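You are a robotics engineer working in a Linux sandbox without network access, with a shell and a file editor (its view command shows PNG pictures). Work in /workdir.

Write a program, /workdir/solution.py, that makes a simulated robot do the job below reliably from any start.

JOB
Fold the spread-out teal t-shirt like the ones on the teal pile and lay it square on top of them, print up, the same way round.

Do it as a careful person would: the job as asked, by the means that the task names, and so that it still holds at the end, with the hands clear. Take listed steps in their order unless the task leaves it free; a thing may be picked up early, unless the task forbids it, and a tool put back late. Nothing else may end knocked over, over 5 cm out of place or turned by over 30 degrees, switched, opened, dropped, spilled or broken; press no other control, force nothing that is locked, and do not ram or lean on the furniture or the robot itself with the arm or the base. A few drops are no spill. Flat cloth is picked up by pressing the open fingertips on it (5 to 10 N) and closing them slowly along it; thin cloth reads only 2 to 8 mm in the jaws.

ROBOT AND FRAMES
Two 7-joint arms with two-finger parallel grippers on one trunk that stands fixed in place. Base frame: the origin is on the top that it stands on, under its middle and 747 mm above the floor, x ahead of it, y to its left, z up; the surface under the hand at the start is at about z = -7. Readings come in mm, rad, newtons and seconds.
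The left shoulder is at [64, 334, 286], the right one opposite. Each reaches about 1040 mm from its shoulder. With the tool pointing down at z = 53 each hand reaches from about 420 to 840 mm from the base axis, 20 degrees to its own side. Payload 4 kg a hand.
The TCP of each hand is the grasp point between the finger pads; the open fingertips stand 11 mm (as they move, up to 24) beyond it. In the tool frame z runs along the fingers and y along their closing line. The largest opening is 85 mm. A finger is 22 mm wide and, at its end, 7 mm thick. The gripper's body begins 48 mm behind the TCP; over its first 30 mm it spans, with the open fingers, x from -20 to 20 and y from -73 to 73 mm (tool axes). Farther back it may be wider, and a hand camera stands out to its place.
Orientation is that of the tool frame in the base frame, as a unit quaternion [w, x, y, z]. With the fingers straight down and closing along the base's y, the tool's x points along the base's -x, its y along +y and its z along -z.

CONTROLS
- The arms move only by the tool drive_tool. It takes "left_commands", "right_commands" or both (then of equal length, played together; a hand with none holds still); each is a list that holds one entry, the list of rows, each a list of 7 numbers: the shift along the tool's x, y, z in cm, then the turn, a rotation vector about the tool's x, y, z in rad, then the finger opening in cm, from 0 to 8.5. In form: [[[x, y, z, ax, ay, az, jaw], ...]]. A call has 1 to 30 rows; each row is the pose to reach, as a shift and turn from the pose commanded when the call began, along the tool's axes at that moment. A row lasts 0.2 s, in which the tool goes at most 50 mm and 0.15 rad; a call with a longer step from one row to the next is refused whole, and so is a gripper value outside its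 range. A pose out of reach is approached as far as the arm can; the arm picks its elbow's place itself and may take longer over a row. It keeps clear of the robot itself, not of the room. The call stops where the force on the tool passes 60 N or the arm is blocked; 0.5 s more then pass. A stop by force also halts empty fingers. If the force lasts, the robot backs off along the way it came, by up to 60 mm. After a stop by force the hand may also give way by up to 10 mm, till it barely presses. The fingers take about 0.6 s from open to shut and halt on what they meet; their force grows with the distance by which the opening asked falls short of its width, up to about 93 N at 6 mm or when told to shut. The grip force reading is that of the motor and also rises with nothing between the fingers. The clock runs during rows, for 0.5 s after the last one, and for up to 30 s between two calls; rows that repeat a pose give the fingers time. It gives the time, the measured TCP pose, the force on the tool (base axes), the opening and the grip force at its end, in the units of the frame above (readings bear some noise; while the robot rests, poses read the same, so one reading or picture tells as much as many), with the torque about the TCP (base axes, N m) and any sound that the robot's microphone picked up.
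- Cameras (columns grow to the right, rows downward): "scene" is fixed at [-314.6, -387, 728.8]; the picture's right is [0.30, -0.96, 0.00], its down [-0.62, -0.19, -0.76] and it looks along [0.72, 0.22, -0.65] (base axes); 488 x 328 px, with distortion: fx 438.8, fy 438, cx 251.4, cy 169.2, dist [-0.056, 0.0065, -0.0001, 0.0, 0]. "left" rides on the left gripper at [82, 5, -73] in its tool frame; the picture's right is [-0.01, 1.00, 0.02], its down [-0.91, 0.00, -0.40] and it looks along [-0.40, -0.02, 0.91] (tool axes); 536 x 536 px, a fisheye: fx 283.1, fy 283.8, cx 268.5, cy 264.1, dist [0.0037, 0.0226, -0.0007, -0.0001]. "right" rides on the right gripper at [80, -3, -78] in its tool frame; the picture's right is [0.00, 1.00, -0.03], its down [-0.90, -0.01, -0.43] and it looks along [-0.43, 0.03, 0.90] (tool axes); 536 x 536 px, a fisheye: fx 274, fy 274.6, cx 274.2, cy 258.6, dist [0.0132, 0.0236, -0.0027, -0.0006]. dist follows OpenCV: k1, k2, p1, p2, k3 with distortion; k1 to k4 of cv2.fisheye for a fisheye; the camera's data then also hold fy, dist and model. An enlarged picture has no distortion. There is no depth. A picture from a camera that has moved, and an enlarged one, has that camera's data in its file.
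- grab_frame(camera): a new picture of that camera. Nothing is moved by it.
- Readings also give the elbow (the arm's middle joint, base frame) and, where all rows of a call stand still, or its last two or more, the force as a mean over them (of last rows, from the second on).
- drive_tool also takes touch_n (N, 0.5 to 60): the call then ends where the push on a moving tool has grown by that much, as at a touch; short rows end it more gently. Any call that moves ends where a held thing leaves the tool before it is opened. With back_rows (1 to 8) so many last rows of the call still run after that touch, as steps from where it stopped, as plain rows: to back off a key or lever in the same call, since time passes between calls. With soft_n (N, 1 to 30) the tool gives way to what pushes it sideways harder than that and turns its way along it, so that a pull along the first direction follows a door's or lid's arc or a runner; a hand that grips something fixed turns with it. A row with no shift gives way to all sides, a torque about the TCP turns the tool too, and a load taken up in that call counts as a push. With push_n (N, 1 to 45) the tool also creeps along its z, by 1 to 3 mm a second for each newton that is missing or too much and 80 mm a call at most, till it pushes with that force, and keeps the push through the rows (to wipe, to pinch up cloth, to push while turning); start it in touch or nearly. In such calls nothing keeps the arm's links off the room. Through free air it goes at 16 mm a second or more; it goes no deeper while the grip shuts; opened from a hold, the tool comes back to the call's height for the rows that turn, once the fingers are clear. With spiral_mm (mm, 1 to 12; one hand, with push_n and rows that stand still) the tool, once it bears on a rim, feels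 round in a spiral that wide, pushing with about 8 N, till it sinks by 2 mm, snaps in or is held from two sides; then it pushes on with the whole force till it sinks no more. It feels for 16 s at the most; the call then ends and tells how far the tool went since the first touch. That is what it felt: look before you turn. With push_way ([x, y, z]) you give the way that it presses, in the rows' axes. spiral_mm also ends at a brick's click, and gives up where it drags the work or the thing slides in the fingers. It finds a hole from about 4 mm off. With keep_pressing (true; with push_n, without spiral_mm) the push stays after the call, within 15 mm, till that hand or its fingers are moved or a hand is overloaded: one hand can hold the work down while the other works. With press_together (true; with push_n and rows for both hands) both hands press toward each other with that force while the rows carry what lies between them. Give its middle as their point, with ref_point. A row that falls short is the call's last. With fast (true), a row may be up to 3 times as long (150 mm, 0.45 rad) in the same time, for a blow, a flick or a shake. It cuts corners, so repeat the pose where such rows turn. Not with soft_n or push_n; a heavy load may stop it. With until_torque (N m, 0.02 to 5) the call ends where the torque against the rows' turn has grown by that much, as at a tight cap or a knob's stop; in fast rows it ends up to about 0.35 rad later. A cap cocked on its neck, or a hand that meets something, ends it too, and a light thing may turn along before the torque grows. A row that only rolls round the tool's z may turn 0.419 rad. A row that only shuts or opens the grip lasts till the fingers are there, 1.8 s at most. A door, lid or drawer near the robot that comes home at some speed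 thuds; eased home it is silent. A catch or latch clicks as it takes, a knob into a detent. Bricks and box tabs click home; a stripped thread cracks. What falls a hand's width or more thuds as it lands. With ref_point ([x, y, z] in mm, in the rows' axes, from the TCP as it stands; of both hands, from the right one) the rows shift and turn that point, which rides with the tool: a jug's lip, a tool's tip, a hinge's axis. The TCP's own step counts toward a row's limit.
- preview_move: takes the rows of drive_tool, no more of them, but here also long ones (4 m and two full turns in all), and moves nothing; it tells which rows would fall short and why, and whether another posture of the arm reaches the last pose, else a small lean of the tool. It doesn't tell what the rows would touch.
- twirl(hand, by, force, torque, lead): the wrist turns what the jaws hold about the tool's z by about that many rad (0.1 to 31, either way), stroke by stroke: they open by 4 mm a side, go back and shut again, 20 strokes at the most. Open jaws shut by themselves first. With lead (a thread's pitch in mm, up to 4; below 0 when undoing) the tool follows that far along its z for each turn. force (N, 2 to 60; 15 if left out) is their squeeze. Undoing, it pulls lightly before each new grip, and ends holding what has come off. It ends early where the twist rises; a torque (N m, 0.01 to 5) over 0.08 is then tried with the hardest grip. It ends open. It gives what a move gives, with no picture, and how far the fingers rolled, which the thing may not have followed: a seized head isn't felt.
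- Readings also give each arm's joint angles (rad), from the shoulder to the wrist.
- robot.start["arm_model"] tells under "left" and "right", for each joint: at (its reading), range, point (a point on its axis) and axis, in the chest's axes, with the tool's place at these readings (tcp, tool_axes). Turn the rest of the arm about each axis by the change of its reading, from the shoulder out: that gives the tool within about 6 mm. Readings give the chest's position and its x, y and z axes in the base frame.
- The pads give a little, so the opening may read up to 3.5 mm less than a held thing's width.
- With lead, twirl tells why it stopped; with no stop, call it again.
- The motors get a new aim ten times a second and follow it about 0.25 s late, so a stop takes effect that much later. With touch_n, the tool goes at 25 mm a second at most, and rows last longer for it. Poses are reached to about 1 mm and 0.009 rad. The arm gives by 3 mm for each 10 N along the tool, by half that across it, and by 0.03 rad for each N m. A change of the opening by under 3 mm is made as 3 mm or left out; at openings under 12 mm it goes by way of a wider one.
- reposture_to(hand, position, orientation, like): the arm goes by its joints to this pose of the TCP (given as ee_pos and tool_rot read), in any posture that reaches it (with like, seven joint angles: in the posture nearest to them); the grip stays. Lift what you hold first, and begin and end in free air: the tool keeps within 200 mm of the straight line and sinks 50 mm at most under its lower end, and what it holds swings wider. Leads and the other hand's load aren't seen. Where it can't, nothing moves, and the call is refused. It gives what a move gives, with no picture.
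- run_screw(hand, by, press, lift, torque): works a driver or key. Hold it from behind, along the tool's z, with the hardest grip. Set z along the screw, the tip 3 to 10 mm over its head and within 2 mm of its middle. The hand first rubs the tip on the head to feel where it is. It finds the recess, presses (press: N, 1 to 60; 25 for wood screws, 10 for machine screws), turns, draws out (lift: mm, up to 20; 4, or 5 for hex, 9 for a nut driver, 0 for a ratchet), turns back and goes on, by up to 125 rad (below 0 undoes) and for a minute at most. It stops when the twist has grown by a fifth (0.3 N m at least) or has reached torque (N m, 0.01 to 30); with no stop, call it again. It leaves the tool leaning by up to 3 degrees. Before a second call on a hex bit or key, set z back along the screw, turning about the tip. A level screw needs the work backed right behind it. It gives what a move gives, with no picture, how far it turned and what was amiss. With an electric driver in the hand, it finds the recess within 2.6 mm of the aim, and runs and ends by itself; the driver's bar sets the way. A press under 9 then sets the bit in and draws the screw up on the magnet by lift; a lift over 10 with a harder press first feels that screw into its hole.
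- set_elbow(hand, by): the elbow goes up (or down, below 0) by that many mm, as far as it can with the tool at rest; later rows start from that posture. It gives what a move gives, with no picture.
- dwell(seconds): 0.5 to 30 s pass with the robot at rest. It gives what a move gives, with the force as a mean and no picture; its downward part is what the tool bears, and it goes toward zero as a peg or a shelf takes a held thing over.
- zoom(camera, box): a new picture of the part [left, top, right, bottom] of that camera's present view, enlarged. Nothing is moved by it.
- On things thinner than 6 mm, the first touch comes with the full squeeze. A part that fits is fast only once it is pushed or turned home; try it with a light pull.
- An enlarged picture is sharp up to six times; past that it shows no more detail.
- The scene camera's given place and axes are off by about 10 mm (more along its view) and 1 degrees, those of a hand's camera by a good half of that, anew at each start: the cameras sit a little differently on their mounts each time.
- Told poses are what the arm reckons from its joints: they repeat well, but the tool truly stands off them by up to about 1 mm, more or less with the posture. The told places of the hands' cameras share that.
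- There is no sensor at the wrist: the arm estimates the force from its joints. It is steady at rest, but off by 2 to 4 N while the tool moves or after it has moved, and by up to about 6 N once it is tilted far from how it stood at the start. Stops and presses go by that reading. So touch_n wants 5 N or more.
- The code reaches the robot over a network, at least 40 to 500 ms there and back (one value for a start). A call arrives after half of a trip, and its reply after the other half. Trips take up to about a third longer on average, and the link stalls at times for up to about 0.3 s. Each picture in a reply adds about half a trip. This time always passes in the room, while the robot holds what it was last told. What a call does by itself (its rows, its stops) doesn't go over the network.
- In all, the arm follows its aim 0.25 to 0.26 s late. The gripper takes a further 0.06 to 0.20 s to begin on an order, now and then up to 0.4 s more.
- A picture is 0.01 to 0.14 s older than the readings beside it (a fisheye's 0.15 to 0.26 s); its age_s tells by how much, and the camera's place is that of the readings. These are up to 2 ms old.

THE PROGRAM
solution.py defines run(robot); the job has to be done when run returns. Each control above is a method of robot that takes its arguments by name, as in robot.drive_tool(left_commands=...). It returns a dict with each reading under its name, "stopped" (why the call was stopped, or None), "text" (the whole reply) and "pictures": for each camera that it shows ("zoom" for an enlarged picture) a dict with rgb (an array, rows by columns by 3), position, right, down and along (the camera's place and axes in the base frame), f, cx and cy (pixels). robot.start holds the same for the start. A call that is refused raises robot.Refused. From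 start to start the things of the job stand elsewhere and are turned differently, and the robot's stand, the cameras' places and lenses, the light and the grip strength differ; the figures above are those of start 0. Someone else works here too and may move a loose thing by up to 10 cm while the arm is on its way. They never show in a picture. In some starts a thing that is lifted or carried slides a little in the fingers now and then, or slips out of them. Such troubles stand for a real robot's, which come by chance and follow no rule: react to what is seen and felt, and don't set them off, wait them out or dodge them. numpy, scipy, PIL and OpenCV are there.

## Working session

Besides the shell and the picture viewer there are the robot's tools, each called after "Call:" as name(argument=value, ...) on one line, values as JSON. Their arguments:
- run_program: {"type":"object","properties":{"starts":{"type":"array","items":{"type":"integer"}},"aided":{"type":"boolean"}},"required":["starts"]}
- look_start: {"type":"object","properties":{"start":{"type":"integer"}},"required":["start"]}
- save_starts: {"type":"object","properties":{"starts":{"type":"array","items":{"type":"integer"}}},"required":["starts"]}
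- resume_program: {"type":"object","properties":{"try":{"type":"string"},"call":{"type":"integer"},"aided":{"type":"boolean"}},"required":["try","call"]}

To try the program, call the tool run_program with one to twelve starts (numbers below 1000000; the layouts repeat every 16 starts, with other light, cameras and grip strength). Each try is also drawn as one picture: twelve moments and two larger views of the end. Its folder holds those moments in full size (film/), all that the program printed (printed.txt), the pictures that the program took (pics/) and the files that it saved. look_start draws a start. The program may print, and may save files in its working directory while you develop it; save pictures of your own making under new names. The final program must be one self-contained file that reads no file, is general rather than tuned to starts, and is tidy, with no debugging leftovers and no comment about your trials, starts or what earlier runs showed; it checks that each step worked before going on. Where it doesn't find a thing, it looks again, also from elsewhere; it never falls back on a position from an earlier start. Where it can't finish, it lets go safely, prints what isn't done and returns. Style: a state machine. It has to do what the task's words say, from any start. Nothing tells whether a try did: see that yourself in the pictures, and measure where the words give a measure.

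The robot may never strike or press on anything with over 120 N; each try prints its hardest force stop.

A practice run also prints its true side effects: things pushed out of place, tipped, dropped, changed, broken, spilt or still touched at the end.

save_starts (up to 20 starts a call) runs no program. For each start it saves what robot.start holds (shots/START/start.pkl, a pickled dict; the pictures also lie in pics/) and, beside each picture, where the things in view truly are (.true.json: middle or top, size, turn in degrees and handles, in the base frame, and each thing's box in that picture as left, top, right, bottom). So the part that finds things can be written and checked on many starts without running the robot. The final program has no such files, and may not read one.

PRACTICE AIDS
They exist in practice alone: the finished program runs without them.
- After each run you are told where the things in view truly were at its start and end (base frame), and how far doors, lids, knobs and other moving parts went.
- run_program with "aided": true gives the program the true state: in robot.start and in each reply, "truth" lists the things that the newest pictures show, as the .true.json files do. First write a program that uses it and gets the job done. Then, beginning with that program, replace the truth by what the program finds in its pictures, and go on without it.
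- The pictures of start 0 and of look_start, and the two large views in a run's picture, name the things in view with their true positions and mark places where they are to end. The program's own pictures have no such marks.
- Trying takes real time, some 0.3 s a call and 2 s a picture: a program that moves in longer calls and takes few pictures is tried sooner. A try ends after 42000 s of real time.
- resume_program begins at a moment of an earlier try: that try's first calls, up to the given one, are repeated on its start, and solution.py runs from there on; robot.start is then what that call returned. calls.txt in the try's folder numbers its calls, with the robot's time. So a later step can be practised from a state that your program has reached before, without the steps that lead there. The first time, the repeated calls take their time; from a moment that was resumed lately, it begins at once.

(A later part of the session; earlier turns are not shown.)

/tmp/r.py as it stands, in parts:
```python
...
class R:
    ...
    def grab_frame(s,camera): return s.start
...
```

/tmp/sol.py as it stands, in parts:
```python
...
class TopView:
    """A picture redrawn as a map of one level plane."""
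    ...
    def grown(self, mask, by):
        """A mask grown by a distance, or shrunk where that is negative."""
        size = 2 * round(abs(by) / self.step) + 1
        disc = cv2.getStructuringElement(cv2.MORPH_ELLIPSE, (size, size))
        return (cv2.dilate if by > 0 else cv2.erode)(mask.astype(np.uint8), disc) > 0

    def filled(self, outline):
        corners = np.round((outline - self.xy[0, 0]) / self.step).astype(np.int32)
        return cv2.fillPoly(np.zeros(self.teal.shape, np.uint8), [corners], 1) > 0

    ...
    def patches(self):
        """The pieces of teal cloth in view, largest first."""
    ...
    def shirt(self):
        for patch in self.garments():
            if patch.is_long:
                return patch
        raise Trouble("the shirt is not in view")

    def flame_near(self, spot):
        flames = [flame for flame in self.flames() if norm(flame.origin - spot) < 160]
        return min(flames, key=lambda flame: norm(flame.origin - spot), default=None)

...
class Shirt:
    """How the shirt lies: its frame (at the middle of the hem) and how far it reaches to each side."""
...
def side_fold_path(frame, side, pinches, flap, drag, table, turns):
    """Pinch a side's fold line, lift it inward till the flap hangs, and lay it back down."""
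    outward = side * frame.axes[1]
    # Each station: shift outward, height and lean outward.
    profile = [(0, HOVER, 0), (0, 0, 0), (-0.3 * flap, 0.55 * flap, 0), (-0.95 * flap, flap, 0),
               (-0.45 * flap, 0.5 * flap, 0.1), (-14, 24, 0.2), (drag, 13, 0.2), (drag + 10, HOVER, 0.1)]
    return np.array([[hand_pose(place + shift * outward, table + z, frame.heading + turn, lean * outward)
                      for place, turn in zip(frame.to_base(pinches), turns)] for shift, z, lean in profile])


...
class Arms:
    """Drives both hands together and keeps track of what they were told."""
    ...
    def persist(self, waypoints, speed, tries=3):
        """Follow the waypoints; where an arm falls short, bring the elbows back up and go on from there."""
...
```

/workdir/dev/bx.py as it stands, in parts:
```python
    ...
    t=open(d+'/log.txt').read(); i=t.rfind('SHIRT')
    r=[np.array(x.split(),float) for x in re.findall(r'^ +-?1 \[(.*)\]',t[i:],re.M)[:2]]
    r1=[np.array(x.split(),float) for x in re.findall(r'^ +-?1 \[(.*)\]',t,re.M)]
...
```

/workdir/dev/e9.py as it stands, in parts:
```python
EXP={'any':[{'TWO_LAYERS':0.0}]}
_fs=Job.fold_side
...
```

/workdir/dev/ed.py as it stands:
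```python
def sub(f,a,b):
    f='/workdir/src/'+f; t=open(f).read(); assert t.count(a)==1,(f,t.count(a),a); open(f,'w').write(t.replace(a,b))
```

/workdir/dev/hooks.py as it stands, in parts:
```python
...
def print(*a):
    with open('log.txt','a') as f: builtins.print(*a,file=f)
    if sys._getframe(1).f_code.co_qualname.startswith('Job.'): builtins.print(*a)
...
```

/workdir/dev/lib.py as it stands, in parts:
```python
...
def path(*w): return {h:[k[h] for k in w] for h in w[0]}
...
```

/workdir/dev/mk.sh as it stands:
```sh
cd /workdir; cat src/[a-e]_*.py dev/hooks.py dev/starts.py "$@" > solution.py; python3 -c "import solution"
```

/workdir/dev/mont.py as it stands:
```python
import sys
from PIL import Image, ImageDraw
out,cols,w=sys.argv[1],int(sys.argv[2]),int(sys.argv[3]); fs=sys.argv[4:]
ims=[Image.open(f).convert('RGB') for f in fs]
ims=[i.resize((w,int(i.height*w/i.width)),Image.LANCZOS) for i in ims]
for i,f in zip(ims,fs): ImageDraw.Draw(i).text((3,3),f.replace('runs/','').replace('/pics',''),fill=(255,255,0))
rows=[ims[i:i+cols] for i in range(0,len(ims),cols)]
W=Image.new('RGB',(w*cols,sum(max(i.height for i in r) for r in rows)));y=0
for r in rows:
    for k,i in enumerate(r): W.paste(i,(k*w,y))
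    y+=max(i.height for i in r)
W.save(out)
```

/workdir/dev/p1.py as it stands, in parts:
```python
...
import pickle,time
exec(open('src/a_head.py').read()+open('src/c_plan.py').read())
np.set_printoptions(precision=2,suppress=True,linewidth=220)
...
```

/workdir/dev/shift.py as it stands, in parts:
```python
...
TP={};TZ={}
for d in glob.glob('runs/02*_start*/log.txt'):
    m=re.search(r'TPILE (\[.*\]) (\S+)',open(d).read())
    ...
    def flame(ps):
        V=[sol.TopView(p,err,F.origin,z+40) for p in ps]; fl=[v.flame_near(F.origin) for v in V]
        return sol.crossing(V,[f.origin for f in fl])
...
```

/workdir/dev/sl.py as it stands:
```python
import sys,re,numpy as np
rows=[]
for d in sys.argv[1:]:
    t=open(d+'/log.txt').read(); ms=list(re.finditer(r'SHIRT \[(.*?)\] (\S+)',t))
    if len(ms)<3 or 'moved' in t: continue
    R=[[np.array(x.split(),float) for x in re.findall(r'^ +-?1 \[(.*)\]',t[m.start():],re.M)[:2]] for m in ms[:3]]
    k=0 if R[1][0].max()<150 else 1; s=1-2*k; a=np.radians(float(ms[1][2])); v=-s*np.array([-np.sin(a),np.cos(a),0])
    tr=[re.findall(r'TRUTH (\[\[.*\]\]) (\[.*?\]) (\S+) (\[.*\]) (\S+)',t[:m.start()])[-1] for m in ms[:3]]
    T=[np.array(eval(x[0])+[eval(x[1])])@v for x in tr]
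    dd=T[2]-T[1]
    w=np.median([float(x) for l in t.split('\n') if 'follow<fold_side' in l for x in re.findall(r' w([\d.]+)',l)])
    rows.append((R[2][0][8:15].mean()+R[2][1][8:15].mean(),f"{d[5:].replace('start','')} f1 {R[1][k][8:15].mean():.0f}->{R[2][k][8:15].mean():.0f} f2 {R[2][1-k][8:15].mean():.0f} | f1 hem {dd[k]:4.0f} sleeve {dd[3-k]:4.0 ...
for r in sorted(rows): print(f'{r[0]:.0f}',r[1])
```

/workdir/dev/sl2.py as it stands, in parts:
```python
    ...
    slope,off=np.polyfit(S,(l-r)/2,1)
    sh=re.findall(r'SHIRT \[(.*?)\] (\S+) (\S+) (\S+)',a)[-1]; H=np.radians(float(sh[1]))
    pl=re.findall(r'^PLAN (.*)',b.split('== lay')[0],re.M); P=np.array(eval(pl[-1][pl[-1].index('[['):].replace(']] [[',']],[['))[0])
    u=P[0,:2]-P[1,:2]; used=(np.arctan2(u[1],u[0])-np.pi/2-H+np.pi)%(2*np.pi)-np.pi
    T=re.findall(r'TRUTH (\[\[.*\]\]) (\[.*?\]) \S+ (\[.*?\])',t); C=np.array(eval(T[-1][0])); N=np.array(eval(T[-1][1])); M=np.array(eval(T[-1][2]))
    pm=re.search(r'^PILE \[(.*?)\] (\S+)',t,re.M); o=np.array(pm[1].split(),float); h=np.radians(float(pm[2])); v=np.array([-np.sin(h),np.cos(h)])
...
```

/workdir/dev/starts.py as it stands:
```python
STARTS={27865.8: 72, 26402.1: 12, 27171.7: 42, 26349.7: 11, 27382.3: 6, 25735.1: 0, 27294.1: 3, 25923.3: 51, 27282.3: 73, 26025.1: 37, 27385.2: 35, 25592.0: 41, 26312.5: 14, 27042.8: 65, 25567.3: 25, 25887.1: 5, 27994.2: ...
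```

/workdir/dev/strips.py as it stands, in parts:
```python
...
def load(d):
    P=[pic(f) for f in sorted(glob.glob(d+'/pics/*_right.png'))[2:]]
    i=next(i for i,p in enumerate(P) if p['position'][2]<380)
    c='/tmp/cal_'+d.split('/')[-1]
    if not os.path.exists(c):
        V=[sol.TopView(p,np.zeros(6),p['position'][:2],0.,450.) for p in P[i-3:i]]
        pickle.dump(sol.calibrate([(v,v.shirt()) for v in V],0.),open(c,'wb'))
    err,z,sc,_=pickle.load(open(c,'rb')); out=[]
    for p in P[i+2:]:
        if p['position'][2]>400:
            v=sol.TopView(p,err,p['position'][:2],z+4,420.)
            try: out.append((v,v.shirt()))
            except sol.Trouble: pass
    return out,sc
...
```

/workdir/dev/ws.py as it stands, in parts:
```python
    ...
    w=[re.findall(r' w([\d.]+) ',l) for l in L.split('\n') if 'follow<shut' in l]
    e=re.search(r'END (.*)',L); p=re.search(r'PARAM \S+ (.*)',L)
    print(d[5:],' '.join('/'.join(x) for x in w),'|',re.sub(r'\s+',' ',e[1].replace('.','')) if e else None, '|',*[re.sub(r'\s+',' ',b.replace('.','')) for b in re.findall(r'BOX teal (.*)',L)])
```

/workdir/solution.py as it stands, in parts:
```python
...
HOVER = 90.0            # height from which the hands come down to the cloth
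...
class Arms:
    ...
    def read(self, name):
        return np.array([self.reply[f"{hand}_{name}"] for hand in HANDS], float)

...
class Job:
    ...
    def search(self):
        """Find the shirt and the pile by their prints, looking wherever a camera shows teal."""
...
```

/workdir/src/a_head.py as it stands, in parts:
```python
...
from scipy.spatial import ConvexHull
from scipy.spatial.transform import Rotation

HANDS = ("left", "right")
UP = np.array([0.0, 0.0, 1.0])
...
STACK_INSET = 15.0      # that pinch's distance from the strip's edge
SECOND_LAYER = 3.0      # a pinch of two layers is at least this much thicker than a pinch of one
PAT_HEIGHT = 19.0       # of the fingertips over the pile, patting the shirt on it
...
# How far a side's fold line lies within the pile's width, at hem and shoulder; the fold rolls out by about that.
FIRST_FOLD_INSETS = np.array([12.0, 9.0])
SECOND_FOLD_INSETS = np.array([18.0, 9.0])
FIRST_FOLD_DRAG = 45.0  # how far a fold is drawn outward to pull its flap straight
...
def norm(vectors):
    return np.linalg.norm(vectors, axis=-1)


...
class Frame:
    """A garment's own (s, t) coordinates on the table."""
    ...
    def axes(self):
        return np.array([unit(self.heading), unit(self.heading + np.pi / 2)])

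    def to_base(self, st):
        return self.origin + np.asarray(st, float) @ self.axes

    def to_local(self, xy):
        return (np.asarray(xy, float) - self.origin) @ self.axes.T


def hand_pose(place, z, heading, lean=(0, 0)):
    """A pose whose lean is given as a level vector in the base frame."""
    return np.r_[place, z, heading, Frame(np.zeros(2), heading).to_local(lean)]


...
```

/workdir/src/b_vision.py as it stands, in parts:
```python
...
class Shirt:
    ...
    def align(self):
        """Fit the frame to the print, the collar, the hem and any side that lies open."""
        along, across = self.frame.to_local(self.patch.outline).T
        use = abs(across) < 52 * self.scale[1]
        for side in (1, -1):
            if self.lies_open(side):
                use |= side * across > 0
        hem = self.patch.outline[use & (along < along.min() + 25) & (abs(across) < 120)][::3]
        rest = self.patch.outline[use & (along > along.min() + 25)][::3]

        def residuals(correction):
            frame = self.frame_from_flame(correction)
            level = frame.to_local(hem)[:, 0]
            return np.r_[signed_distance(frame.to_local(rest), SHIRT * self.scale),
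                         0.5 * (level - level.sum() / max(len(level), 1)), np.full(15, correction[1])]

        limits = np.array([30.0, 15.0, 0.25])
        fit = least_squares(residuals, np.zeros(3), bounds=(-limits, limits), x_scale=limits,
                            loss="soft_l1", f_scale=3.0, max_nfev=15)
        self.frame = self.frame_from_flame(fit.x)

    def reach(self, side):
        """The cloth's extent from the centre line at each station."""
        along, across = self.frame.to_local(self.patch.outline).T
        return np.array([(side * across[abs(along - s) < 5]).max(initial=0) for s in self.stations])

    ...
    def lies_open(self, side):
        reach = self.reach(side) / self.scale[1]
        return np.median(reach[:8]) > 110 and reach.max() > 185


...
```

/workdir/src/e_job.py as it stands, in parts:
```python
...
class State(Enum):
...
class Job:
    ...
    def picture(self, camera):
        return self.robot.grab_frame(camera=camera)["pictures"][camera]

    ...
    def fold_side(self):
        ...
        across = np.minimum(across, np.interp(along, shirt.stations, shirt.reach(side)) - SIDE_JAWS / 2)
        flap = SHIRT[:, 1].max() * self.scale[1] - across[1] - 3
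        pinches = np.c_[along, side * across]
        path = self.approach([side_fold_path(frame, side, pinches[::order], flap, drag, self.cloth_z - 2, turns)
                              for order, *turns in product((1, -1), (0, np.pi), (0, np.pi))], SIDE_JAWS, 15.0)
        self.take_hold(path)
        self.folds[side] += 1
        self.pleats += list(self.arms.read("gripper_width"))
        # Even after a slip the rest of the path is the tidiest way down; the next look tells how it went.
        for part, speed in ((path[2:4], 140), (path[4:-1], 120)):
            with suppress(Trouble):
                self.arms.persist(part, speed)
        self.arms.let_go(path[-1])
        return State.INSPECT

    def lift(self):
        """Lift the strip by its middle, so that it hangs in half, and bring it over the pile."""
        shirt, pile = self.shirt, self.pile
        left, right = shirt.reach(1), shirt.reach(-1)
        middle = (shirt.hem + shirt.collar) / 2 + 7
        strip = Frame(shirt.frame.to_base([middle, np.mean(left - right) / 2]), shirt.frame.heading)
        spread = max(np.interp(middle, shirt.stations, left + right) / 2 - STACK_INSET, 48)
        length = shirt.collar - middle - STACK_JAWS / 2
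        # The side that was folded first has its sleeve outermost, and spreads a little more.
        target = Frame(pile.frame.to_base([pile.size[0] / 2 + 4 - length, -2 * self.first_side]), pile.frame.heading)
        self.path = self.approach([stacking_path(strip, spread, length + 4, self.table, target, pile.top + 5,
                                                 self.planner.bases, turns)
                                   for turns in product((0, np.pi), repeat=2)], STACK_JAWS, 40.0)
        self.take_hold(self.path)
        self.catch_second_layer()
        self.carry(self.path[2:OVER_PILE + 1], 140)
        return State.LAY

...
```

View /workdir/pics/m.png

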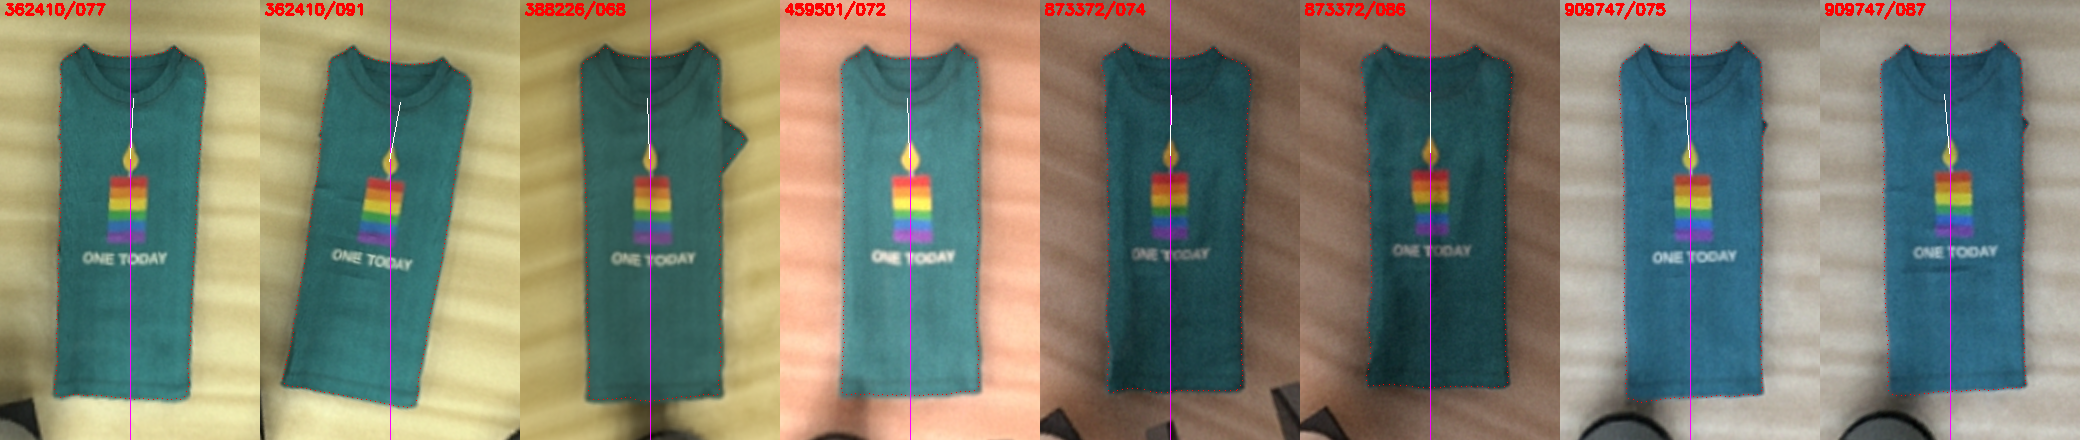

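```bash
cd /workdir && cat > dev/al.py <<'E'
import sys,glob,pickle,os,numpy as np
sys.path.insert(0,'dev'); from strips import *
from multiprocessing import Pool
def one(d):
    try: vs,sc=load(d)
    except Exception as e: return d,None,None
    return d,[p for v,p in vs],sc
if __name__=='__main__':
    ds=sorted(glob.glob('runs/03[3467]_*')+glob.glob('runs/04[01]_*'))
    with Pool(4) as p: pickle.dump(p.map(one,ds),open('/tmp/patches.pkl','wb'))
E
nproc; time OMP_NUM_THREADS=1 python3 dev/al.py; python3 - <<'E'
import sys,pickle,numpy as np
sys.path.insert(0,'/tmp'); import sol
D=pickle.load(open('/tmp/patches.pkl','rb'))
d,ps,sc=next(x for x in D if '362410' in x[0])
al=sol.Shirt.align
def a(self):
    al_,ac=self.frame.to_local(self.patch.outline).T; use=abs(ac)<52*self.scale[1]
    print('heading',np.degrees(self.frame.heading-self.patch.flame.heading).round(1),'side points used',(use&(al_>al_.min()+25)&(al_<al_.max()-40)).sum()); al(self)
sol.Shirt.align=a
s=sol.Shirt(ps[-1],sc); print(np.degrees(s.frame.heading-s.patch.flame.heading))
E
```

```text
2
heading 0.0 side points used 0
heading 4.9 side points used 9
heading 6.2 side points used 40
10.493228981619339
real	0m36.552s
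user	1m7.622s
sys	0m2.440s
```

```bash
cd /workdir && cat > dev/sf2.py <<'E'
import sys,re,glob,numpy as np,collections
G=collections.defaultdict(list)
for d in sys.argv[1:]:
    try: t=open(d+'/log.txt').read()
    except OSError: continue
    ms=list(re.finditer(r'SHIRT \[(.*?)\] (\S+)',t))
    if len(ms)<3 or 'TRUTH' not in t: continue
    try:
        R=[[np.array(x.split(),float) for x in re.findall(r'^ +-?1 \[(.*)\]',t[m.start():],re.M)[:2]] for m in ms]
        i1=next(i for i,r in enumerate(R) if min(r[0].max(),r[1].max())<150); i2=next(i for i,r in enumerate(R) if max(r[0].max(),r[1].max())<150)
    except (StopIteration,IndexError): continue
    k=0 if R[i1][0].max()<150 else 1; s=1-2*k
    def sleeves(i):
        m=ms[i]; a=np.radians(float(m[2])); v=s*np.array([-np.sin(a),np.cos(a)]); o=np.array(m[1].split(),float)
        C=np.array(eval(re.findall(r'TRUTH (\[\[.*\]\])',t[:m.start()])[-1]))[:,:2]; T=(C-o)@v
        return -T[3-k],T[2+k]
    src=open(d+'/solution.py').read(); pr=re.findall(r'profile = \[\(0, HOVER.*?\]\n',src,re.S)
    P=re.search(r'PARAM \S+ (.*)',t); P=eval(P[1]) if P else {}
    key=(d[5:8],re.sub(r'\s+|\*|flap','',pr[-1])[28:-25] if pr else '?',str({k:v for k,v in P.items() if k not in('jaw','TWO_LAYERS')})[:110])
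    G[key].append(f'{sleeves(i1)[0]:.0f}>{sleeves(i2)[0]:.0f}/{sleeves(i2)[1]:.0f}')
for k,v in G.items(): print(*k,'\n   ',*v)
E
python3 dev/sf2.py runs/02[3459]* runs/03[0289]* | cut -c1-260
```

```text
023 ,(-0.3height,0.55height,0),(-0.92height,height,0),(-0.45height,0.5height,0.1),(-14,24,0.2),(drag,13, {'shirt': (0, [40, 30], 0)} 
    57>42/50
023 ,(-0.3height,0.55height,0),(-0.92height,height,0),(-0.45height,0.5height,0.1),(-14,24,0.2),(drag,13, {'shirt': (2, [10, 28], 0.15)} 
    54>55/27
023 ,(-0.3height,0.55height,0),(-0.92height,height,0),(-0.45height,0.5height,0.1),(-14,24,0.2),(drag,13, {'thin': 1} 
    55>42/57
023 ,(-0.3height,0.55height,0),(-0.92height,height,0),(-0.45height,0.5height,0.1),(-14,24,0.2),(drag,13, {'pile': ([-70, 50], -0.2)} 
    53>47/29
023 ,(-0.3height,0.55height,0),(-0.92height,height,0),(-0.45height,0.5height,0.1),(-14,24,0.2),(drag,13, {'shirt': (1, [70, -55], 0)} 
    59>67/40
023 ,(-0.3height,0.55height,0),(-0.92height,height,0),(-0.45height,0.5height,0.1),(-14,24,0.2),(drag,13, {'pile': ([60, -40], 0.2)} 
    57>45/45
023 ,(-0.3height,0.55height,0),(-0.92height,height,0),(-0.45height,0.5height,0.1),(-14,24,0.2),(drag,13, {'pile': ([80, -50], 0)} 
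    35>40/34
023 ,(-0.3height,0.55height,0),(-0.92height,height,0),(-0.45height,0.5height,0.1),(-14,24,0.2),(drag,13, {'slip': ('fold_side', 0, 'left')} 
    -88>-110/36
023 ,(-0.3height,0.55height,0),(-0.92height,height,0),(-0.45height,0.5height,0.1),(-14,24,0.2),(drag,13, {'miss': 1} 
    -7>-34/46
023 ,(-0.3height,0.55height,0),(-0.92height,height,0),(-0.45height,0.5height,0.1),(-14,24,0.2),(drag,13, {'slip': ('lift', 2, 'both')} 
    54>41/45
023 ,(-0.3height,0.55height,0),(-0.92height,height,0),(-0.45height,0.5height,0.1),(-14,24,0.2),(drag,13, {'slip': ('lift', 2, 'left')} 
    52>-0/3
024 ,(-0.3height,0.55height,0),(-0.92height,height,0),(-0.45height,0.5height,0.1),(-14,24,0.2),(drag,13, {'hem': 0.7, 'drag': 6.0} 
    57>60/22 43>38/13 50>37/44 46>36/39 54>60/17 52>46/39
024 ,(-0.3height,0.55height,0),(-0.92height,height,0),(-0.45height,0.5height,0.1),(-14,24,0.2),(drag,13, {'hem': 0.7, 'drag': 15.0} 
    51>36/33 37>36/32 49>59/24 41>25/40 44>46/15 44>36/36
025 ,(-0.3height,0.55height,0),(-0.92height,height,0),(-0.45height,0.5height,0.1),(-14,24,0.2),(drag,13, {'hem': 1.0, 'drag': 8.0, 'FIRST_FOLD_INSETS': [17, 12], 'SECOND_FOLD_INSETS': [21, 12]} 
    57>62/26 35>20/40 60>-10/20 55>55/19 59>5/6 54>59/38 54>47/46 55>47/42 58>74/34 57>45/53 52>54/21 60>7/44
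029 ,(-0.3,0.55,0),(-0.92,,0),(-0.45,0.5,0.1),(-14,24,0.2),(drag,13, {} 
    58>63/37 61>43/41 56>43/37 60>53/37 64>75/35 59>55/29 61>46/45 62>50/51 63>47/55 64>70/32 40>22/30 53>56/42
030 ,(-0.3,0.55,0),(-0.97,,0),(-0.45,0.5,0.1),(-14,24,0.2),(drag,13, {'SECOND_FOLD_DRAG': -2.0, 'FIRST_FOLD_INSETS': [12, 8]} 
    54>-3/0 59>67/31 46>50/18 59>72/38 49>57/29 50>51/40 26>29/22 51>59/-71 51>54/45 54>64/37 55>64/42 49>52/27
032 ,(-0.3,0.55,0),(-0.95,,0),(-0.45,0.5,0.1),(-14,24,0.2),(drag,13, {'SECOND_FOLD_DRAG': 5.0, 'FIRST_FOLD_INSETS': [14, 6], 'SECOND_FOLD_INSETS': [19, 7]} 
    37>33/43 57>71/29 25>16/43 42>41/41 49>45/46 23>29/28 48>42/44 52>47/21 48>62/34 55>52/46 44>43/45 49>55/30
038 ,(-0.3,0.55,0),(-0.95,,0),(-0.45,0.5,0.1),(-14,24,0.2),(drag,13, {} 
    51>63/20 46>55/31 55>23/48
039 ,(-0.3,0.55,0),(-0.95,,0),(-0.45,0.5,0.1),(-14,24,0.2),(drag,13, {} 
    48>58/13 54>46/15 51>52/15 52>53/39 49>46/46 56>60/-69 56>71/33 51>-1/-11
```

```bash
cd /workdir && python3 - <<'E'
import sys; sys.path.insert(0,'dev')
from ed import sub
sub('b_vision.py','''        use = abs(across) < 52 * self.scale[1]
        for side in (1, -1):
            if self.lies_open(side):
                use |= side * across > 0
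        hem = self.patch.outline[use & (along < along.min() + 25) & (abs(across) < 120)][::3]
        rest = self.patch.outline[use & (along > along.min() + 25)][::3]
''','''        low, high = along < along.min() + 25, along > along.max() - 30
        flat = np.where(across > 0, self.lies_open(1), self.lies_open(-1))
        hem = self.patch.outline[low & (abs(across) < np.where(flat, 120, 42))][::3]
        rest = self.patch.outline[(flat & ~low) | (high & (abs(across) < 52 * self.scale[1]))][::3]
''')
E
cat src/[a-e]_*.py > /tmp/new.py; cat > /tmp/cmp.py <<'E'
import sys,pickle,numpy as np
from scipy.stats import theilslopes
sys.path.insert(0,'/tmp'); import sol,new
np.set_printoptions(precision=2,suppress=True,linewidth=200)
D=pickle.load(open('/tmp/patches.pkl','rb')); A=[];B=[]
for d,ps,sc in D:
    for p in ps or []:
        a,b=sol.Shirt(p,sc),new.Shirt(p,sc)
        if max(b.reach(1).max(),b.reach(-1).max())>150: B.append(np.degrees(b.frame.heading-a.frame.heading)); continue
        sl=[np.degrees(theilslopes((s.reach(1)-s.reach(-1))/2,s.stations)[0]) for s in(a,b)]
        A.append(sl+[np.degrees(p.flame.heading-b.frame.heading)])
        if max(map(abs,sl))>1.9: print(d[5:],np.array(A[-1]))
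A=np.array(A); print(len(A),A.mean(0),A.std(0),np.corrcoef(A[:,1],A[:,2])[0,1],'open',np.abs(B).max())
E
python3 /tmp/cmp.py
cat > dev/e10.py <<'E'
EXP={'any':[{'arc':[(-0.95,1,0),(-0.62,0.85,0.05),(-0.3,0.5,0.12)]}]}
def side_fold_path(frame, side, pinches, flap, drag, table, turns):
    outward = side * frame.axes[1]
    profile = [(0, HOVER, 0), (0, 0, 0), (-0.3 * flap, 0.55 * flap, 0), *[(a*flap,b*flap,c) for a,b,c in P['arc']], (-14, 24, 0.2), (drag, 13, 0.2), (drag + 10, HOVER, 0.1)]
    return np.array([[hand_pose(place + shift * outward, table + z, frame.heading + turn, lean * outward)
                      for place, turn in zip(frame.to_base(pinches), turns)] for shift, z, lean in profile])
Job.lift=lambda self: State.DONE
E
sh dev/mk.sh dev/e10.py
```

```text
033_start653312 [-3.54 -3.04 -2.45]
033_start683864 [-9.64 -1.79 -6.62]
033_start882550 [ 1.84  1.91 -0.42]
034_start261310 [-1.91 -1.83 -0.56]
034_start54528 [-2.7  -2.64 -0.08]
036_start399416 [-2.44 -2.44 -1.57]
036_start601979 [-2.69 -2.7   0.19]
036_start766862 [-2.21 -2.22 -1.93]
040_start370011 [-2.02 -1.96  0.37]
040_start902020 [-2.74 -2.65 -0.9 ]
041_start362410 [-1.96 -2.05 -3.46]
041_start362410 [-9.21 -3.9  -5.17]
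041_start899454 [-2.28 -2.33 -1.97]
80 [-1.07 -0.86 -0.02] [1.66 1.06 1.93] 0.49801278167543517 open 0.04851854612440638
```

Call:
run_program(starts=[388226,158947,848027,459501,79,82], aided=true)

```text
start 388226: the program ran to its end; ended at 111 s after 53 calls; force stops 0; side effects: none; picture: runs/042_start388226/film.png
truly, at the start (base frame, mm): teal t-shirt middle [253.0, -138.0, 2.0], its own corners (two of the hem, then the upper outer ends) [[100.0, 29.0, 2.0], [48.0, -235.0, 4.0], [298.0, -360.0, 2.0], [379.0, 50.0, 2.0]], the middle of its top edge [411.0, -170.0, 1.0], 100% lying open; folded teal t-shirt middle [204.0, -535.0, 30.0], turned -84.0 degrees; folded teal t-shirt middle [202.0, -545.0, 9.0], turned -86.0 degrees; large beaker middle [286.0, 265.0, 48.0], turned -61.0 degrees
truly, at the end (base frame, mm): teal t-shirt middle [269.0, -50.0, 9.0], its own corners (two of the hem, then the upper outer ends) [[97.0, 14.0, 1.0], [96.0, -40.0, 1.0], [341.0, -138.0, 1.0], [334.0, -121.0, 1.0]], the middle of its top edge [423.0, -82.0, 1.0], 49% lying open; large beaker middle [286.0, 265.0, 48.0], turned -61.0 degrees

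start 158947: the program ran to its end; ended at 117 s after 59 calls; force stops 0; side effects: none; picture: runs/042_start158947/film.png
truly, at the start (base frame, mm): teal t-shirt middle [274.0, -64.0, -4.0], its own corners (two of the hem, then the upper outer ends) [[68.0, 30.0, -5.0], [125.0, -233.0, -2.0], [404.0, -249.0, -4.0], [316.0, 159.0, -4.0]], the middle of its top edge [431.0, -30.0, -5.0], 100% lying open; kitchen roll middle [569.0, -601.0, 108.0], turned -107.0 degrees; folded teal t-shirt middle [264.0, -435.0, 23.0], turned -79.0 degrees; folded teal t-shirt middle [263.0, -445.0, 3.0], turned -81.0 degrees
truly, at the end (base frame, mm): teal t-shirt middle [270.0, -22.0, 3.0], its own corners (two of the hem, then the upper outer ends) [[86.0, -28.0, -5.0], [106.0, -90.0, -5.0], [374.0, -77.0, -6.0], [357.0, -47.0, -5.0]], the middle of its top edge [424.0, 10.0, -5.0], 52% lying open

start 848027: the program ran to its end; ended at 122 s after 63 calls; force stops 0; side effects: none; picture: runs/042_start848027/film.png
truly, at the start (base frame, mm): teal t-shirt middle [279.0, -6.0, 2.0], its own corners (two of the hem, then the upper outer ends) [[79.0, 100.0, 2.0], [120.0, -166.0, 4.0], [398.0, -199.0, 3.0], [334.0, 214.0, 3.0]], the middle of its top edge [439.0, 19.0, 2.0], 100% lying open; spray bottle middle [567.0, -590.0, 135.0], turned 94.0 degrees; folded teal t-shirt middle [266.0, -409.0, 30.0], turned -75.0 degrees; folded teal t-shirt middle [266.0, -418.0, 10.0], turned -77.0 degrees
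truly, at the end (base frame, mm): teal t-shirt middle [274.0, 39.0, 8.0], its own corners (two of the hem, then the upper outer ends) [[89.0, 36.0, 2.0], [101.0, -2.0, 1.0], [359.0, 85.0, 4.0], [362.0, 5.0, 1.0]], the middle of its top edge [428.0, 66.0, 2.0], 52% lying open

start 459501: the program ran to its end; ended at 120 s after 54 calls; force stops 0; side effects: none; picture: runs/042_start459501/film.png
truly, at the start (base frame, mm): teal t-shirt middle [296.0, -75.0, -5.0], its own corners (two of the hem, then the upper outer ends) [[91.0, 21.0, -5.0], [144.0, -243.0, -3.0], [423.0, -263.0, -4.0], [341.0, 147.0, -4.0]], the middle of its top edge [454.0, -44.0, -5.0], 100% lying open; spray bottle middle [606.0, -508.0, 128.0], turned 168.0 degrees; folded teal t-shirt middle [242.0, -472.0, 23.0], turned -84.0 degrees; folded teal t-shirt middle [239.0, -481.0, 3.0], turned -87.0 degrees
truly, at the end (base frame, mm): teal t-shirt middle [284.0, -30.0, 0.0], its own corners (two of the hem, then the upper outer ends) [[101.0, -37.0, -5.0], [116.0, -87.0, -6.0], [364.0, 31.0, -1.0], [371.0, -64.0, -6.0]], the middle of its top edge [438.0, 4.0, -5.0], 54% lying open

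start 79: the program ran to its end; ended at 122 s after 58 calls; force stops 0; side effects: none; picture: runs/042_start79/film.png
truly, at the start (base frame, mm): teal t-shirt middle [246.0, -94.0, -1.0], its own corners (two of the hem, then the upper outer ends) [[90.0, 70.0, -2.0], [44.0, -195.0, 1.0], [297.0, -315.0, -1.0], [368.0, 97.0, -1.0]], the middle of its top edge [405.0, -122.0, -2.0], 100% lying open; folded teal t-shirt middle [248.0, -488.0, 26.0], turned -78.0 degrees; folded teal t-shirt middle [247.0, -498.0, 6.0], turned -81.0 degrees
truly, at the end (base frame, mm): teal t-shirt middle [260.0, -22.0, 5.0], its own corners (two of the hem, then the upper outer ends) [[86.0, 35.0, -2.0], [79.0, -22.0, -2.0], [355.0, 4.0, 4.0], [335.0, -80.0, -3.0]], the middle of its top edge [415.0, -46.0, -2.0], 55% lying open; large beaker middle [452.0, 374.0, 45.0], turned -103.0 degrees

start 82: the program ran to its end; ended at 112 s after 54 calls; force stops 0; side effects: none; picture: runs/042_start82/film.png
truly, at the start (base frame, mm): teal t-shirt middle [253.0, -138.0, 2.0], its own corners (two of the hem, then the upper outer ends) [[100.0, 29.0, 2.0], [48.0, -235.0, 4.0], [298.0, -360.0, 2.0], [379.0, 50.0, 2.0]], the middle of its top edge [411.0, -170.0, 1.0], 100% lying open; folded teal t-shirt middle [204.0, -535.0, 30.0], turned -84.0 degrees; large beaker middle [286.0, 265.0, 48.0], turned -61.0 degrees; folded teal t-shirt middle [202.0, -545.0, 9.0], turned -86.0 degrees
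truly, at the end (base frame, mm): teal t-shirt middle [271.0, -45.0, 8.0], its own corners (two of the hem, then the upper outer ends) [[96.0, 15.0, 1.0], [93.0, -47.0, 1.0], [372.0, -16.0, 6.0], [341.0, -104.0, 1.0]], the middle of its top edge [425.0, -73.0, 1.0], 53% lying open; large beaker middle [286.0, 265.0, 48.0], turned -61.0 degrees
```

```bash
cd /workdir && cat src/[a-e]_*.py > solution.py; python3 dev/sf2.py runs/042* | tail -1; python3 dev/sl.py runs/042*
```

```text
    51>43/-76 56>60/-74 58>52/42 51>46/40 53>45/47 47>48/31
138 042_388226 f1 69->66 f2 71 | f1 hem   15 sleeve   19 neck   19 | sleeve1-neck 55 sleeve2-neck 71 top 23 22 w nan
147 042_158947 f1 71->76 f2 71 | f1 hem    2 sleeve   10 neck   18 | sleeve1-neck 48 sleeve2-neck 72 top 20 22 w nan
148 042_459501 f1 67->72 f2 76 | f1 hem    5 sleeve    4 neck    8 | sleeve1-neck 57 sleeve2-neck -42 top 21 20 w nan
152 042_82 f1 73->78 f2 74 | f1 hem    5 sleeve    5 neck   11 | sleeve1-neck 50 sleeve2-neck -48 top 18 24 w nan
155 042_79 f1 75->78 f2 78 | f1 hem    3 sleeve    6 neck    9 | sleeve1-neck 48 sleeve2-neck -41 top 21 22 w nan
numpy/_core/fromnumeric.py:3860: RuntimeWarning: Mean of empty slice.
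  return _methods._mean(a, axis=axis, dtype=dtype,
numpy/_core/_methods.py:144: RuntimeWarning: invalid value encountered in scalar divide
  ret = ret.dtype.type(ret / rcount)
```

```bash
cd /workdir && cat > dev/e11.py <<'E'
def _fold(self):
    self.arms.job=self; return _fs(self)
_fs=Job.fold_side; Job.fold_side=_fold
_pe=Arms.persist
def _per(self,w,speed,tries=3):
    if tries<3 or len(self.job.open_sides)==2: return _pe(self,w,speed,tries)
    for p in w:
        _pe(self,p[None],speed); r=self.robot.r.grab_frame(camera='right'); self.robot.r.grab_frame(camera='left'); F=self.job.shirt.frame
        for t in r['truth']:
            if t['name']=='teal t-shirt':
                C=np.vstack([p[:,:3],t['own_corners'],t['neck']]); print('TIP',np.c_[F.to_local(C[:,:2]),C[:,2]-self.job.table].round().astype(int).tolist())
Arms.persist=_per
E
sh dev/mk.sh dev/e10.py dev/e11.py
```

```text
(no output)
```

Call:
run_program(starts=[388226,158947], aided=true)

```text
start 388226: the program ran to its end; ended at 120 s after 69 calls; force stops 0; side effects: none; picture: runs/043_start388226/film.png
truly, at the start (base frame, mm): teal t-shirt middle [253.0, -138.0, 2.0], its own corners (two of the hem, then the upper outer ends) [[100.0, 29.0, 2.0], [48.0, -235.0, 4.0], [298.0, -360.0, 2.0], [379.0, 50.0, 2.0]], the middle of its top edge [411.0, -170.0, 1.0], 100% lying open; folded teal t-shirt middle [204.0, -535.0, 30.0], turned -84.0 degrees; folded teal t-shirt middle [202.0, -545.0, 9.0], turned -86.0 degrees; large beaker middle [286.0, 265.0, 48.0], turned -61.0 degrees
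truly, at the end (base frame, mm): teal t-shirt middle [270.0, -50.0, 8.0], its own corners (two of the hem, then the upper outer ends) [[99.0, 8.0, 1.0], [88.0, -47.0, 1.0], [368.0, -35.0, 6.0], [344.0, -115.0, 1.0]], the middle of its top edge [425.0, -79.0, 1.0], 54% lying open; large beaker middle [286.0, 265.0, 48.0], turned -61.0 degrees

start 158947: the program ran to its end; ended at 127 s after 75 calls; force stops 0; side effects: none; picture: runs/043_start158947/film.png
truly, at the start (base frame, mm): teal t-shirt middle [274.0, -64.0, -4.0], its own corners (two of the hem, then the upper outer ends) [[68.0, 30.0, -5.0], [125.0, -233.0, -2.0], [404.0, -249.0, -4.0], [316.0, 159.0, -4.0]], the middle of its top edge [431.0, -30.0, -5.0], 100% lying open; kitchen roll middle [569.0, -601.0, 108.0], turned -107.0 degrees; folded teal t-shirt middle [264.0, -435.0, 23.0], turned -79.0 degrees; folded teal t-shirt middle [263.0, -445.0, 3.0], turned -81.0 degrees
truly, at the end (base frame, mm): teal t-shirt middle [266.0, -23.0, 2.0], its own corners (two of the hem, then the upper outer ends) [[83.0, -35.0, -5.0], [101.0, -86.0, -5.0], [347.0, 39.0, 0.0], [351.0, -46.0, -6.0]], the middle of its top edge [420.0, 12.0, -5.0], 54% lying open
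```

```bash
cd /workdir && cat src/[a-e]_*.py > solution.py; grep -h "^TIP" runs/043*/log.txt; python3 dev/mont.py pics/m.png 5 330 $(for d in runs/043*; do ls $d/pics/*_right.png | tail -7 | head -5; done)
```

```text
TIP [[27, -15, 78], [306, -30, 78], [0, 21, 1], [1, -33, 20], [270, -111, 0], [258, -55, 2], [340, 0, 25]]
TIP [[27, 77, 142], [306, 62, 142], [-6, 19, 1], [2, 63, 82], [273, 38, 17], [258, -54, 2], [336, 66, 81]]
TIP [[27, 30, 120], [306, 16, 120], [-5, 19, 2], [2, 18, 60], [272, 34, 5], [258, -53, 2], [337, 39, 63]]
TIP [[27, -15, 71], [306, -30, 71], [-5, 19, 1], [2, -26, 10], [272, 31, 4], [258, -54, 1], [338, 7, 22]]
TIP [[27, -43, 24], [306, -58, 24], [-3, 17, 1], [4, -32, 1], [273, 30, 5], [257, -54, 0], [338, -2, 3]]
TIP [[27, -62, 13], [306, -77, 13], [0, 19, 1], [5, -35, 1], [275, 26, 7], [258, -57, 0], [338, -18, 1]]
TIP [[23, -21, 78], [303, -27, 78], [6, 9, 1], [1, -46, 22], [268, -116, 1], [264, -39, 32], [342, -8, 23]]
TIP [[23, 71, 142], [303, 65, 142], [2, 6, 1], [2, 52, 84], [275, 28, 20], [268, -61, 5], [341, 62, 83]]
TIP [[23, 24, 121], [303, 18, 121], [2, 6, 1], [2, 8, 61], [276, 26, 7], [267, -60, 5], [341, 32, 63]]
TIP [[23, -21, 71], [303, -27, 71], [2, 6, 1], [3, -42, 12], [275, 24, 5], [269, -61, 4], [342, 2, 20]]
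TIP [[23, -50, 24], [303, -56, 24], [3, 6, 1], [3, -47, 1], [275, 24, 5], [268, -61, 1], [340, -4, 1]]
TIP [[23, -69, 13], [303, -75, 13], [3, 6, 1], [2, -51, 1], [275, 17, 8], [267, -67, 0], [339, -17, 1]]
```

View /workdir/pics/m.png

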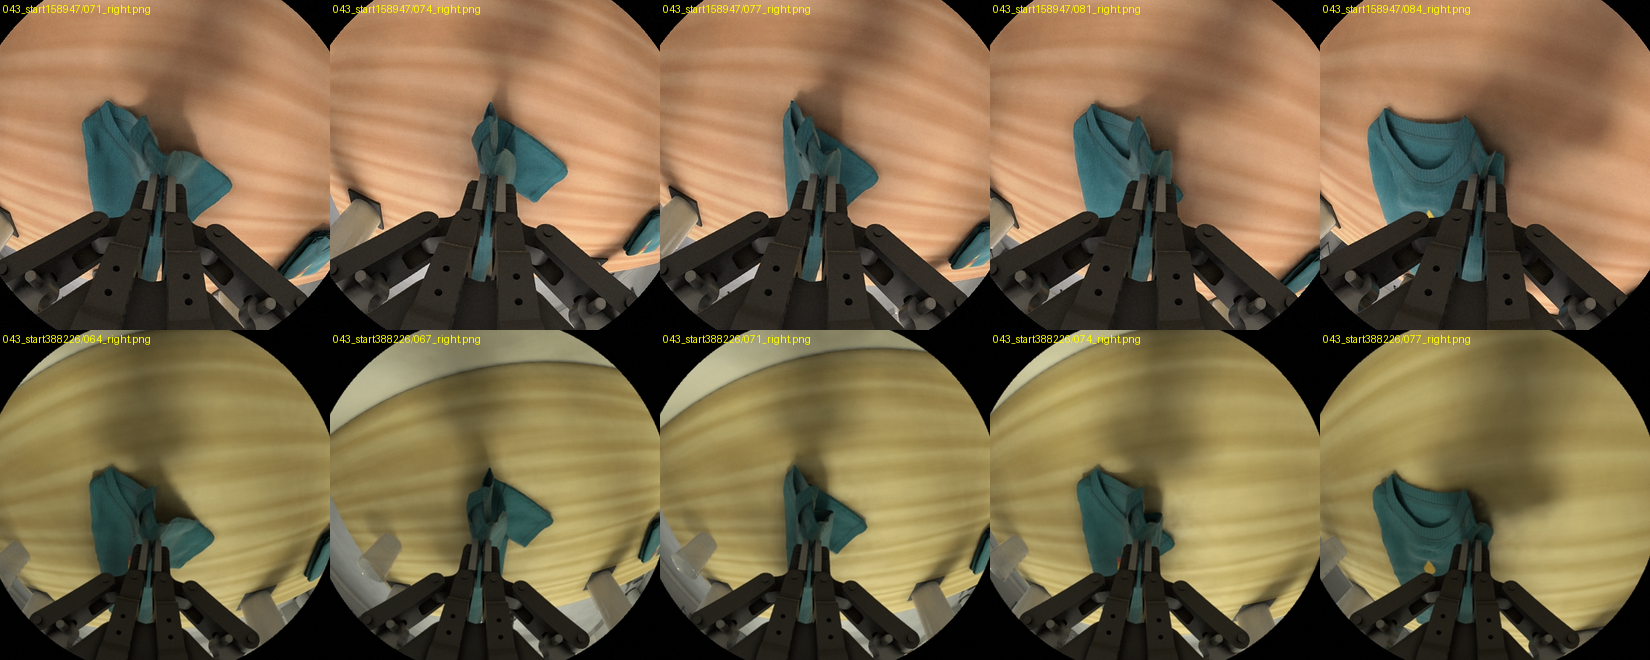

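```bash
cd /workdir && python3 dev/sl.py runs/043* 2>/dev/null; python3 - <<'E'
import sys; sys.path.insert(0,'dev')
from ed import sub
sub('a_head.py','from scipy.spatial.transform import Rotation\n','from scipy.spatial.transform import Rotation\nfrom scipy.stats import siegelslopes\n')
sub('a_head.py',"SECOND_LAYER = 3.0 ","STACK_SKEW = 0.018      # the hands stand this far off square to the strip, for its halves to hang in line\nSECOND_LAYER = 3.0 ")
sub('a_head.py','FIRST_FOLD_INSETS = np.array([12.0, 9.0])','FIRST_FOLD_INSETS = np.array([14.0, 11.0])')
sub('a_head.py','SECOND_FOLD_INSETS = np.array([18.0, 9.0])','SECOND_FOLD_INSETS = np.array([21.0, 12.0])')
sub('c_plan.py','''               (-0.45 * flap, 0.5 * flap, 0.1), (-14, 24, 0.2), (drag, 13, 0.2), (drag + 10, HOVER, 0.1)]''',
'''               (-0.62 * flap, 0.83 * flap, 0.1), (-0.32 * flap, 0.48 * flap, 0.15),
               (-14, 24, 0.2), (drag, 13, 0.2), (drag + 10, HOVER, 0.1)]''')
sub('e_job.py','''        # Even after a slip the rest of the path is the tidiest way down; the next look tells how it went.
        for part, speed in ((path[2:4], 140), (path[4:-1], 120)):
            with suppress(Trouble):
                self.arms.persist(part, speed)
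''','''        # The hands rest at each station, so that the sleeve settles instead of swinging back out.
        # Even after a slip the rest of the path is the tidiest way down; the next look tells how it went.
        for station in path[2:-1]:
            with suppress(Trouble):
                self.arms.persist(station[None], 120)
''')
sub('e_job.py','''        middle = (shirt.hem + shirt.collar) / 2 + 7
''','''        slope, offset = siegelslopes((left - right) / 2, shirt.stations)
        middle = (shirt.hem + shirt.collar) / 2 + 7
''')
sub('e_job.py','''strip = Frame(shirt.frame.to_base([middle, np.mean(left - right) / 2]), shirt.frame.heading)''',
 '''strip = Frame(shirt.frame.to_base([middle, offset + slope * middle]), shirt.frame.heading + slope + STACK_SKEW)''')
E
cat src/[a-e]_*.py > solution.py; cp solution.py /tmp/sol.py; cat > /tmp/fa.py <<'E'
import sys,glob,pickle,cv2,numpy as np
sys.path.insert(0,'dev'); from strips import *
cells=[]
for d in ['runs/041_start362410','runs/041_start873372','runs/036_start909747']:
    vs,sc=load(d); err,z,_,_=pickle.load(open('/tmp/cal_'+d.split('/')[-1],'rb'))
    fs=sorted(glob.glob(d+'/pics/*_right.png')); v0,patch=vs[2]; p=pic(fs[fs.index(v0.picture['file'])+1])
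    self=sol.TopView(p,err,patch.middle,z+3,240.); norm=sol.norm
    flame=self.flame_near(patch.flame.origin)
    foot, above = self.place[:2], self.place[2] - self.height
    inside = self.filled(patch.outline)
    hidden = inside | self.filled(foot + (patch.outline - foot) * above / (above - sol.BULGE))
    outer = self.grown(hidden, 28) & ~self.grown(hidden, 12); inner = self.grown(inside, -14) & ~self.grown(inside, -30)
    steep = norm(self.xy - foot) < 2.2 * above; bright = self.rgb[..., 0] > 1.5 * np.median(self.rgb[self.teal, 0])
    print(d,flame and norm(flame.origin-patch.flame.origin).round(1),'above',round(above),'flame from foot',norm(patch.flame.origin-foot).round(),(steep&outer&self.teal).sum()*2.25,(steep&inner&self.warm&bright).sum()*2.25)
E
python3 /tmp/fa.py
```

```text
150 043_388226 f1 70->72 f2 78 | f1 hem    3 sleeve   12 neck   14 | sleeve1-neck 53 sleeve2-neck -32 top 21 28 w nan
155 043_158947 f1 73->79 f2 77 | f1 hem    6 sleeve    6 neck   16 | sleeve1-neck 49 sleeve2-neck -44 top 21 23 w nan
runs/041_start362410 19.8 above 84 flame from foot 76.0 0.0 0.0
runs/041_start873372 None above 85 flame from foot 151.0 0.0 497.25
runs/036_start909747 39.3 above 85 flame from foot 167.0 0.0 0.0
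```

```bash
cd /workdir && cp solution.py dev/final_v4.py && md5sum solution.py && python3 -c "import solution" && cat > dev/fresh.py <<'E'
import random,glob,re,sys
used={int(re.search(r'start(\d+)',d)[1]) for d in glob.glob('/workdir/runs/*start*')}
random.seed(len(used))
s=[16*random.randrange(100,62000)+int(l) for l in sys.argv[1:]]; assert not used&set(s); print(s)
E
ls -d runs/*start{500002,500003,500004,500005,500007,500009,500010,500011,500012,500013,500015,500016} 2>/dev/null | wc -l
```

```text
78bfea30c6b8696fb6acc264bb2496e2  solution.py
0
```

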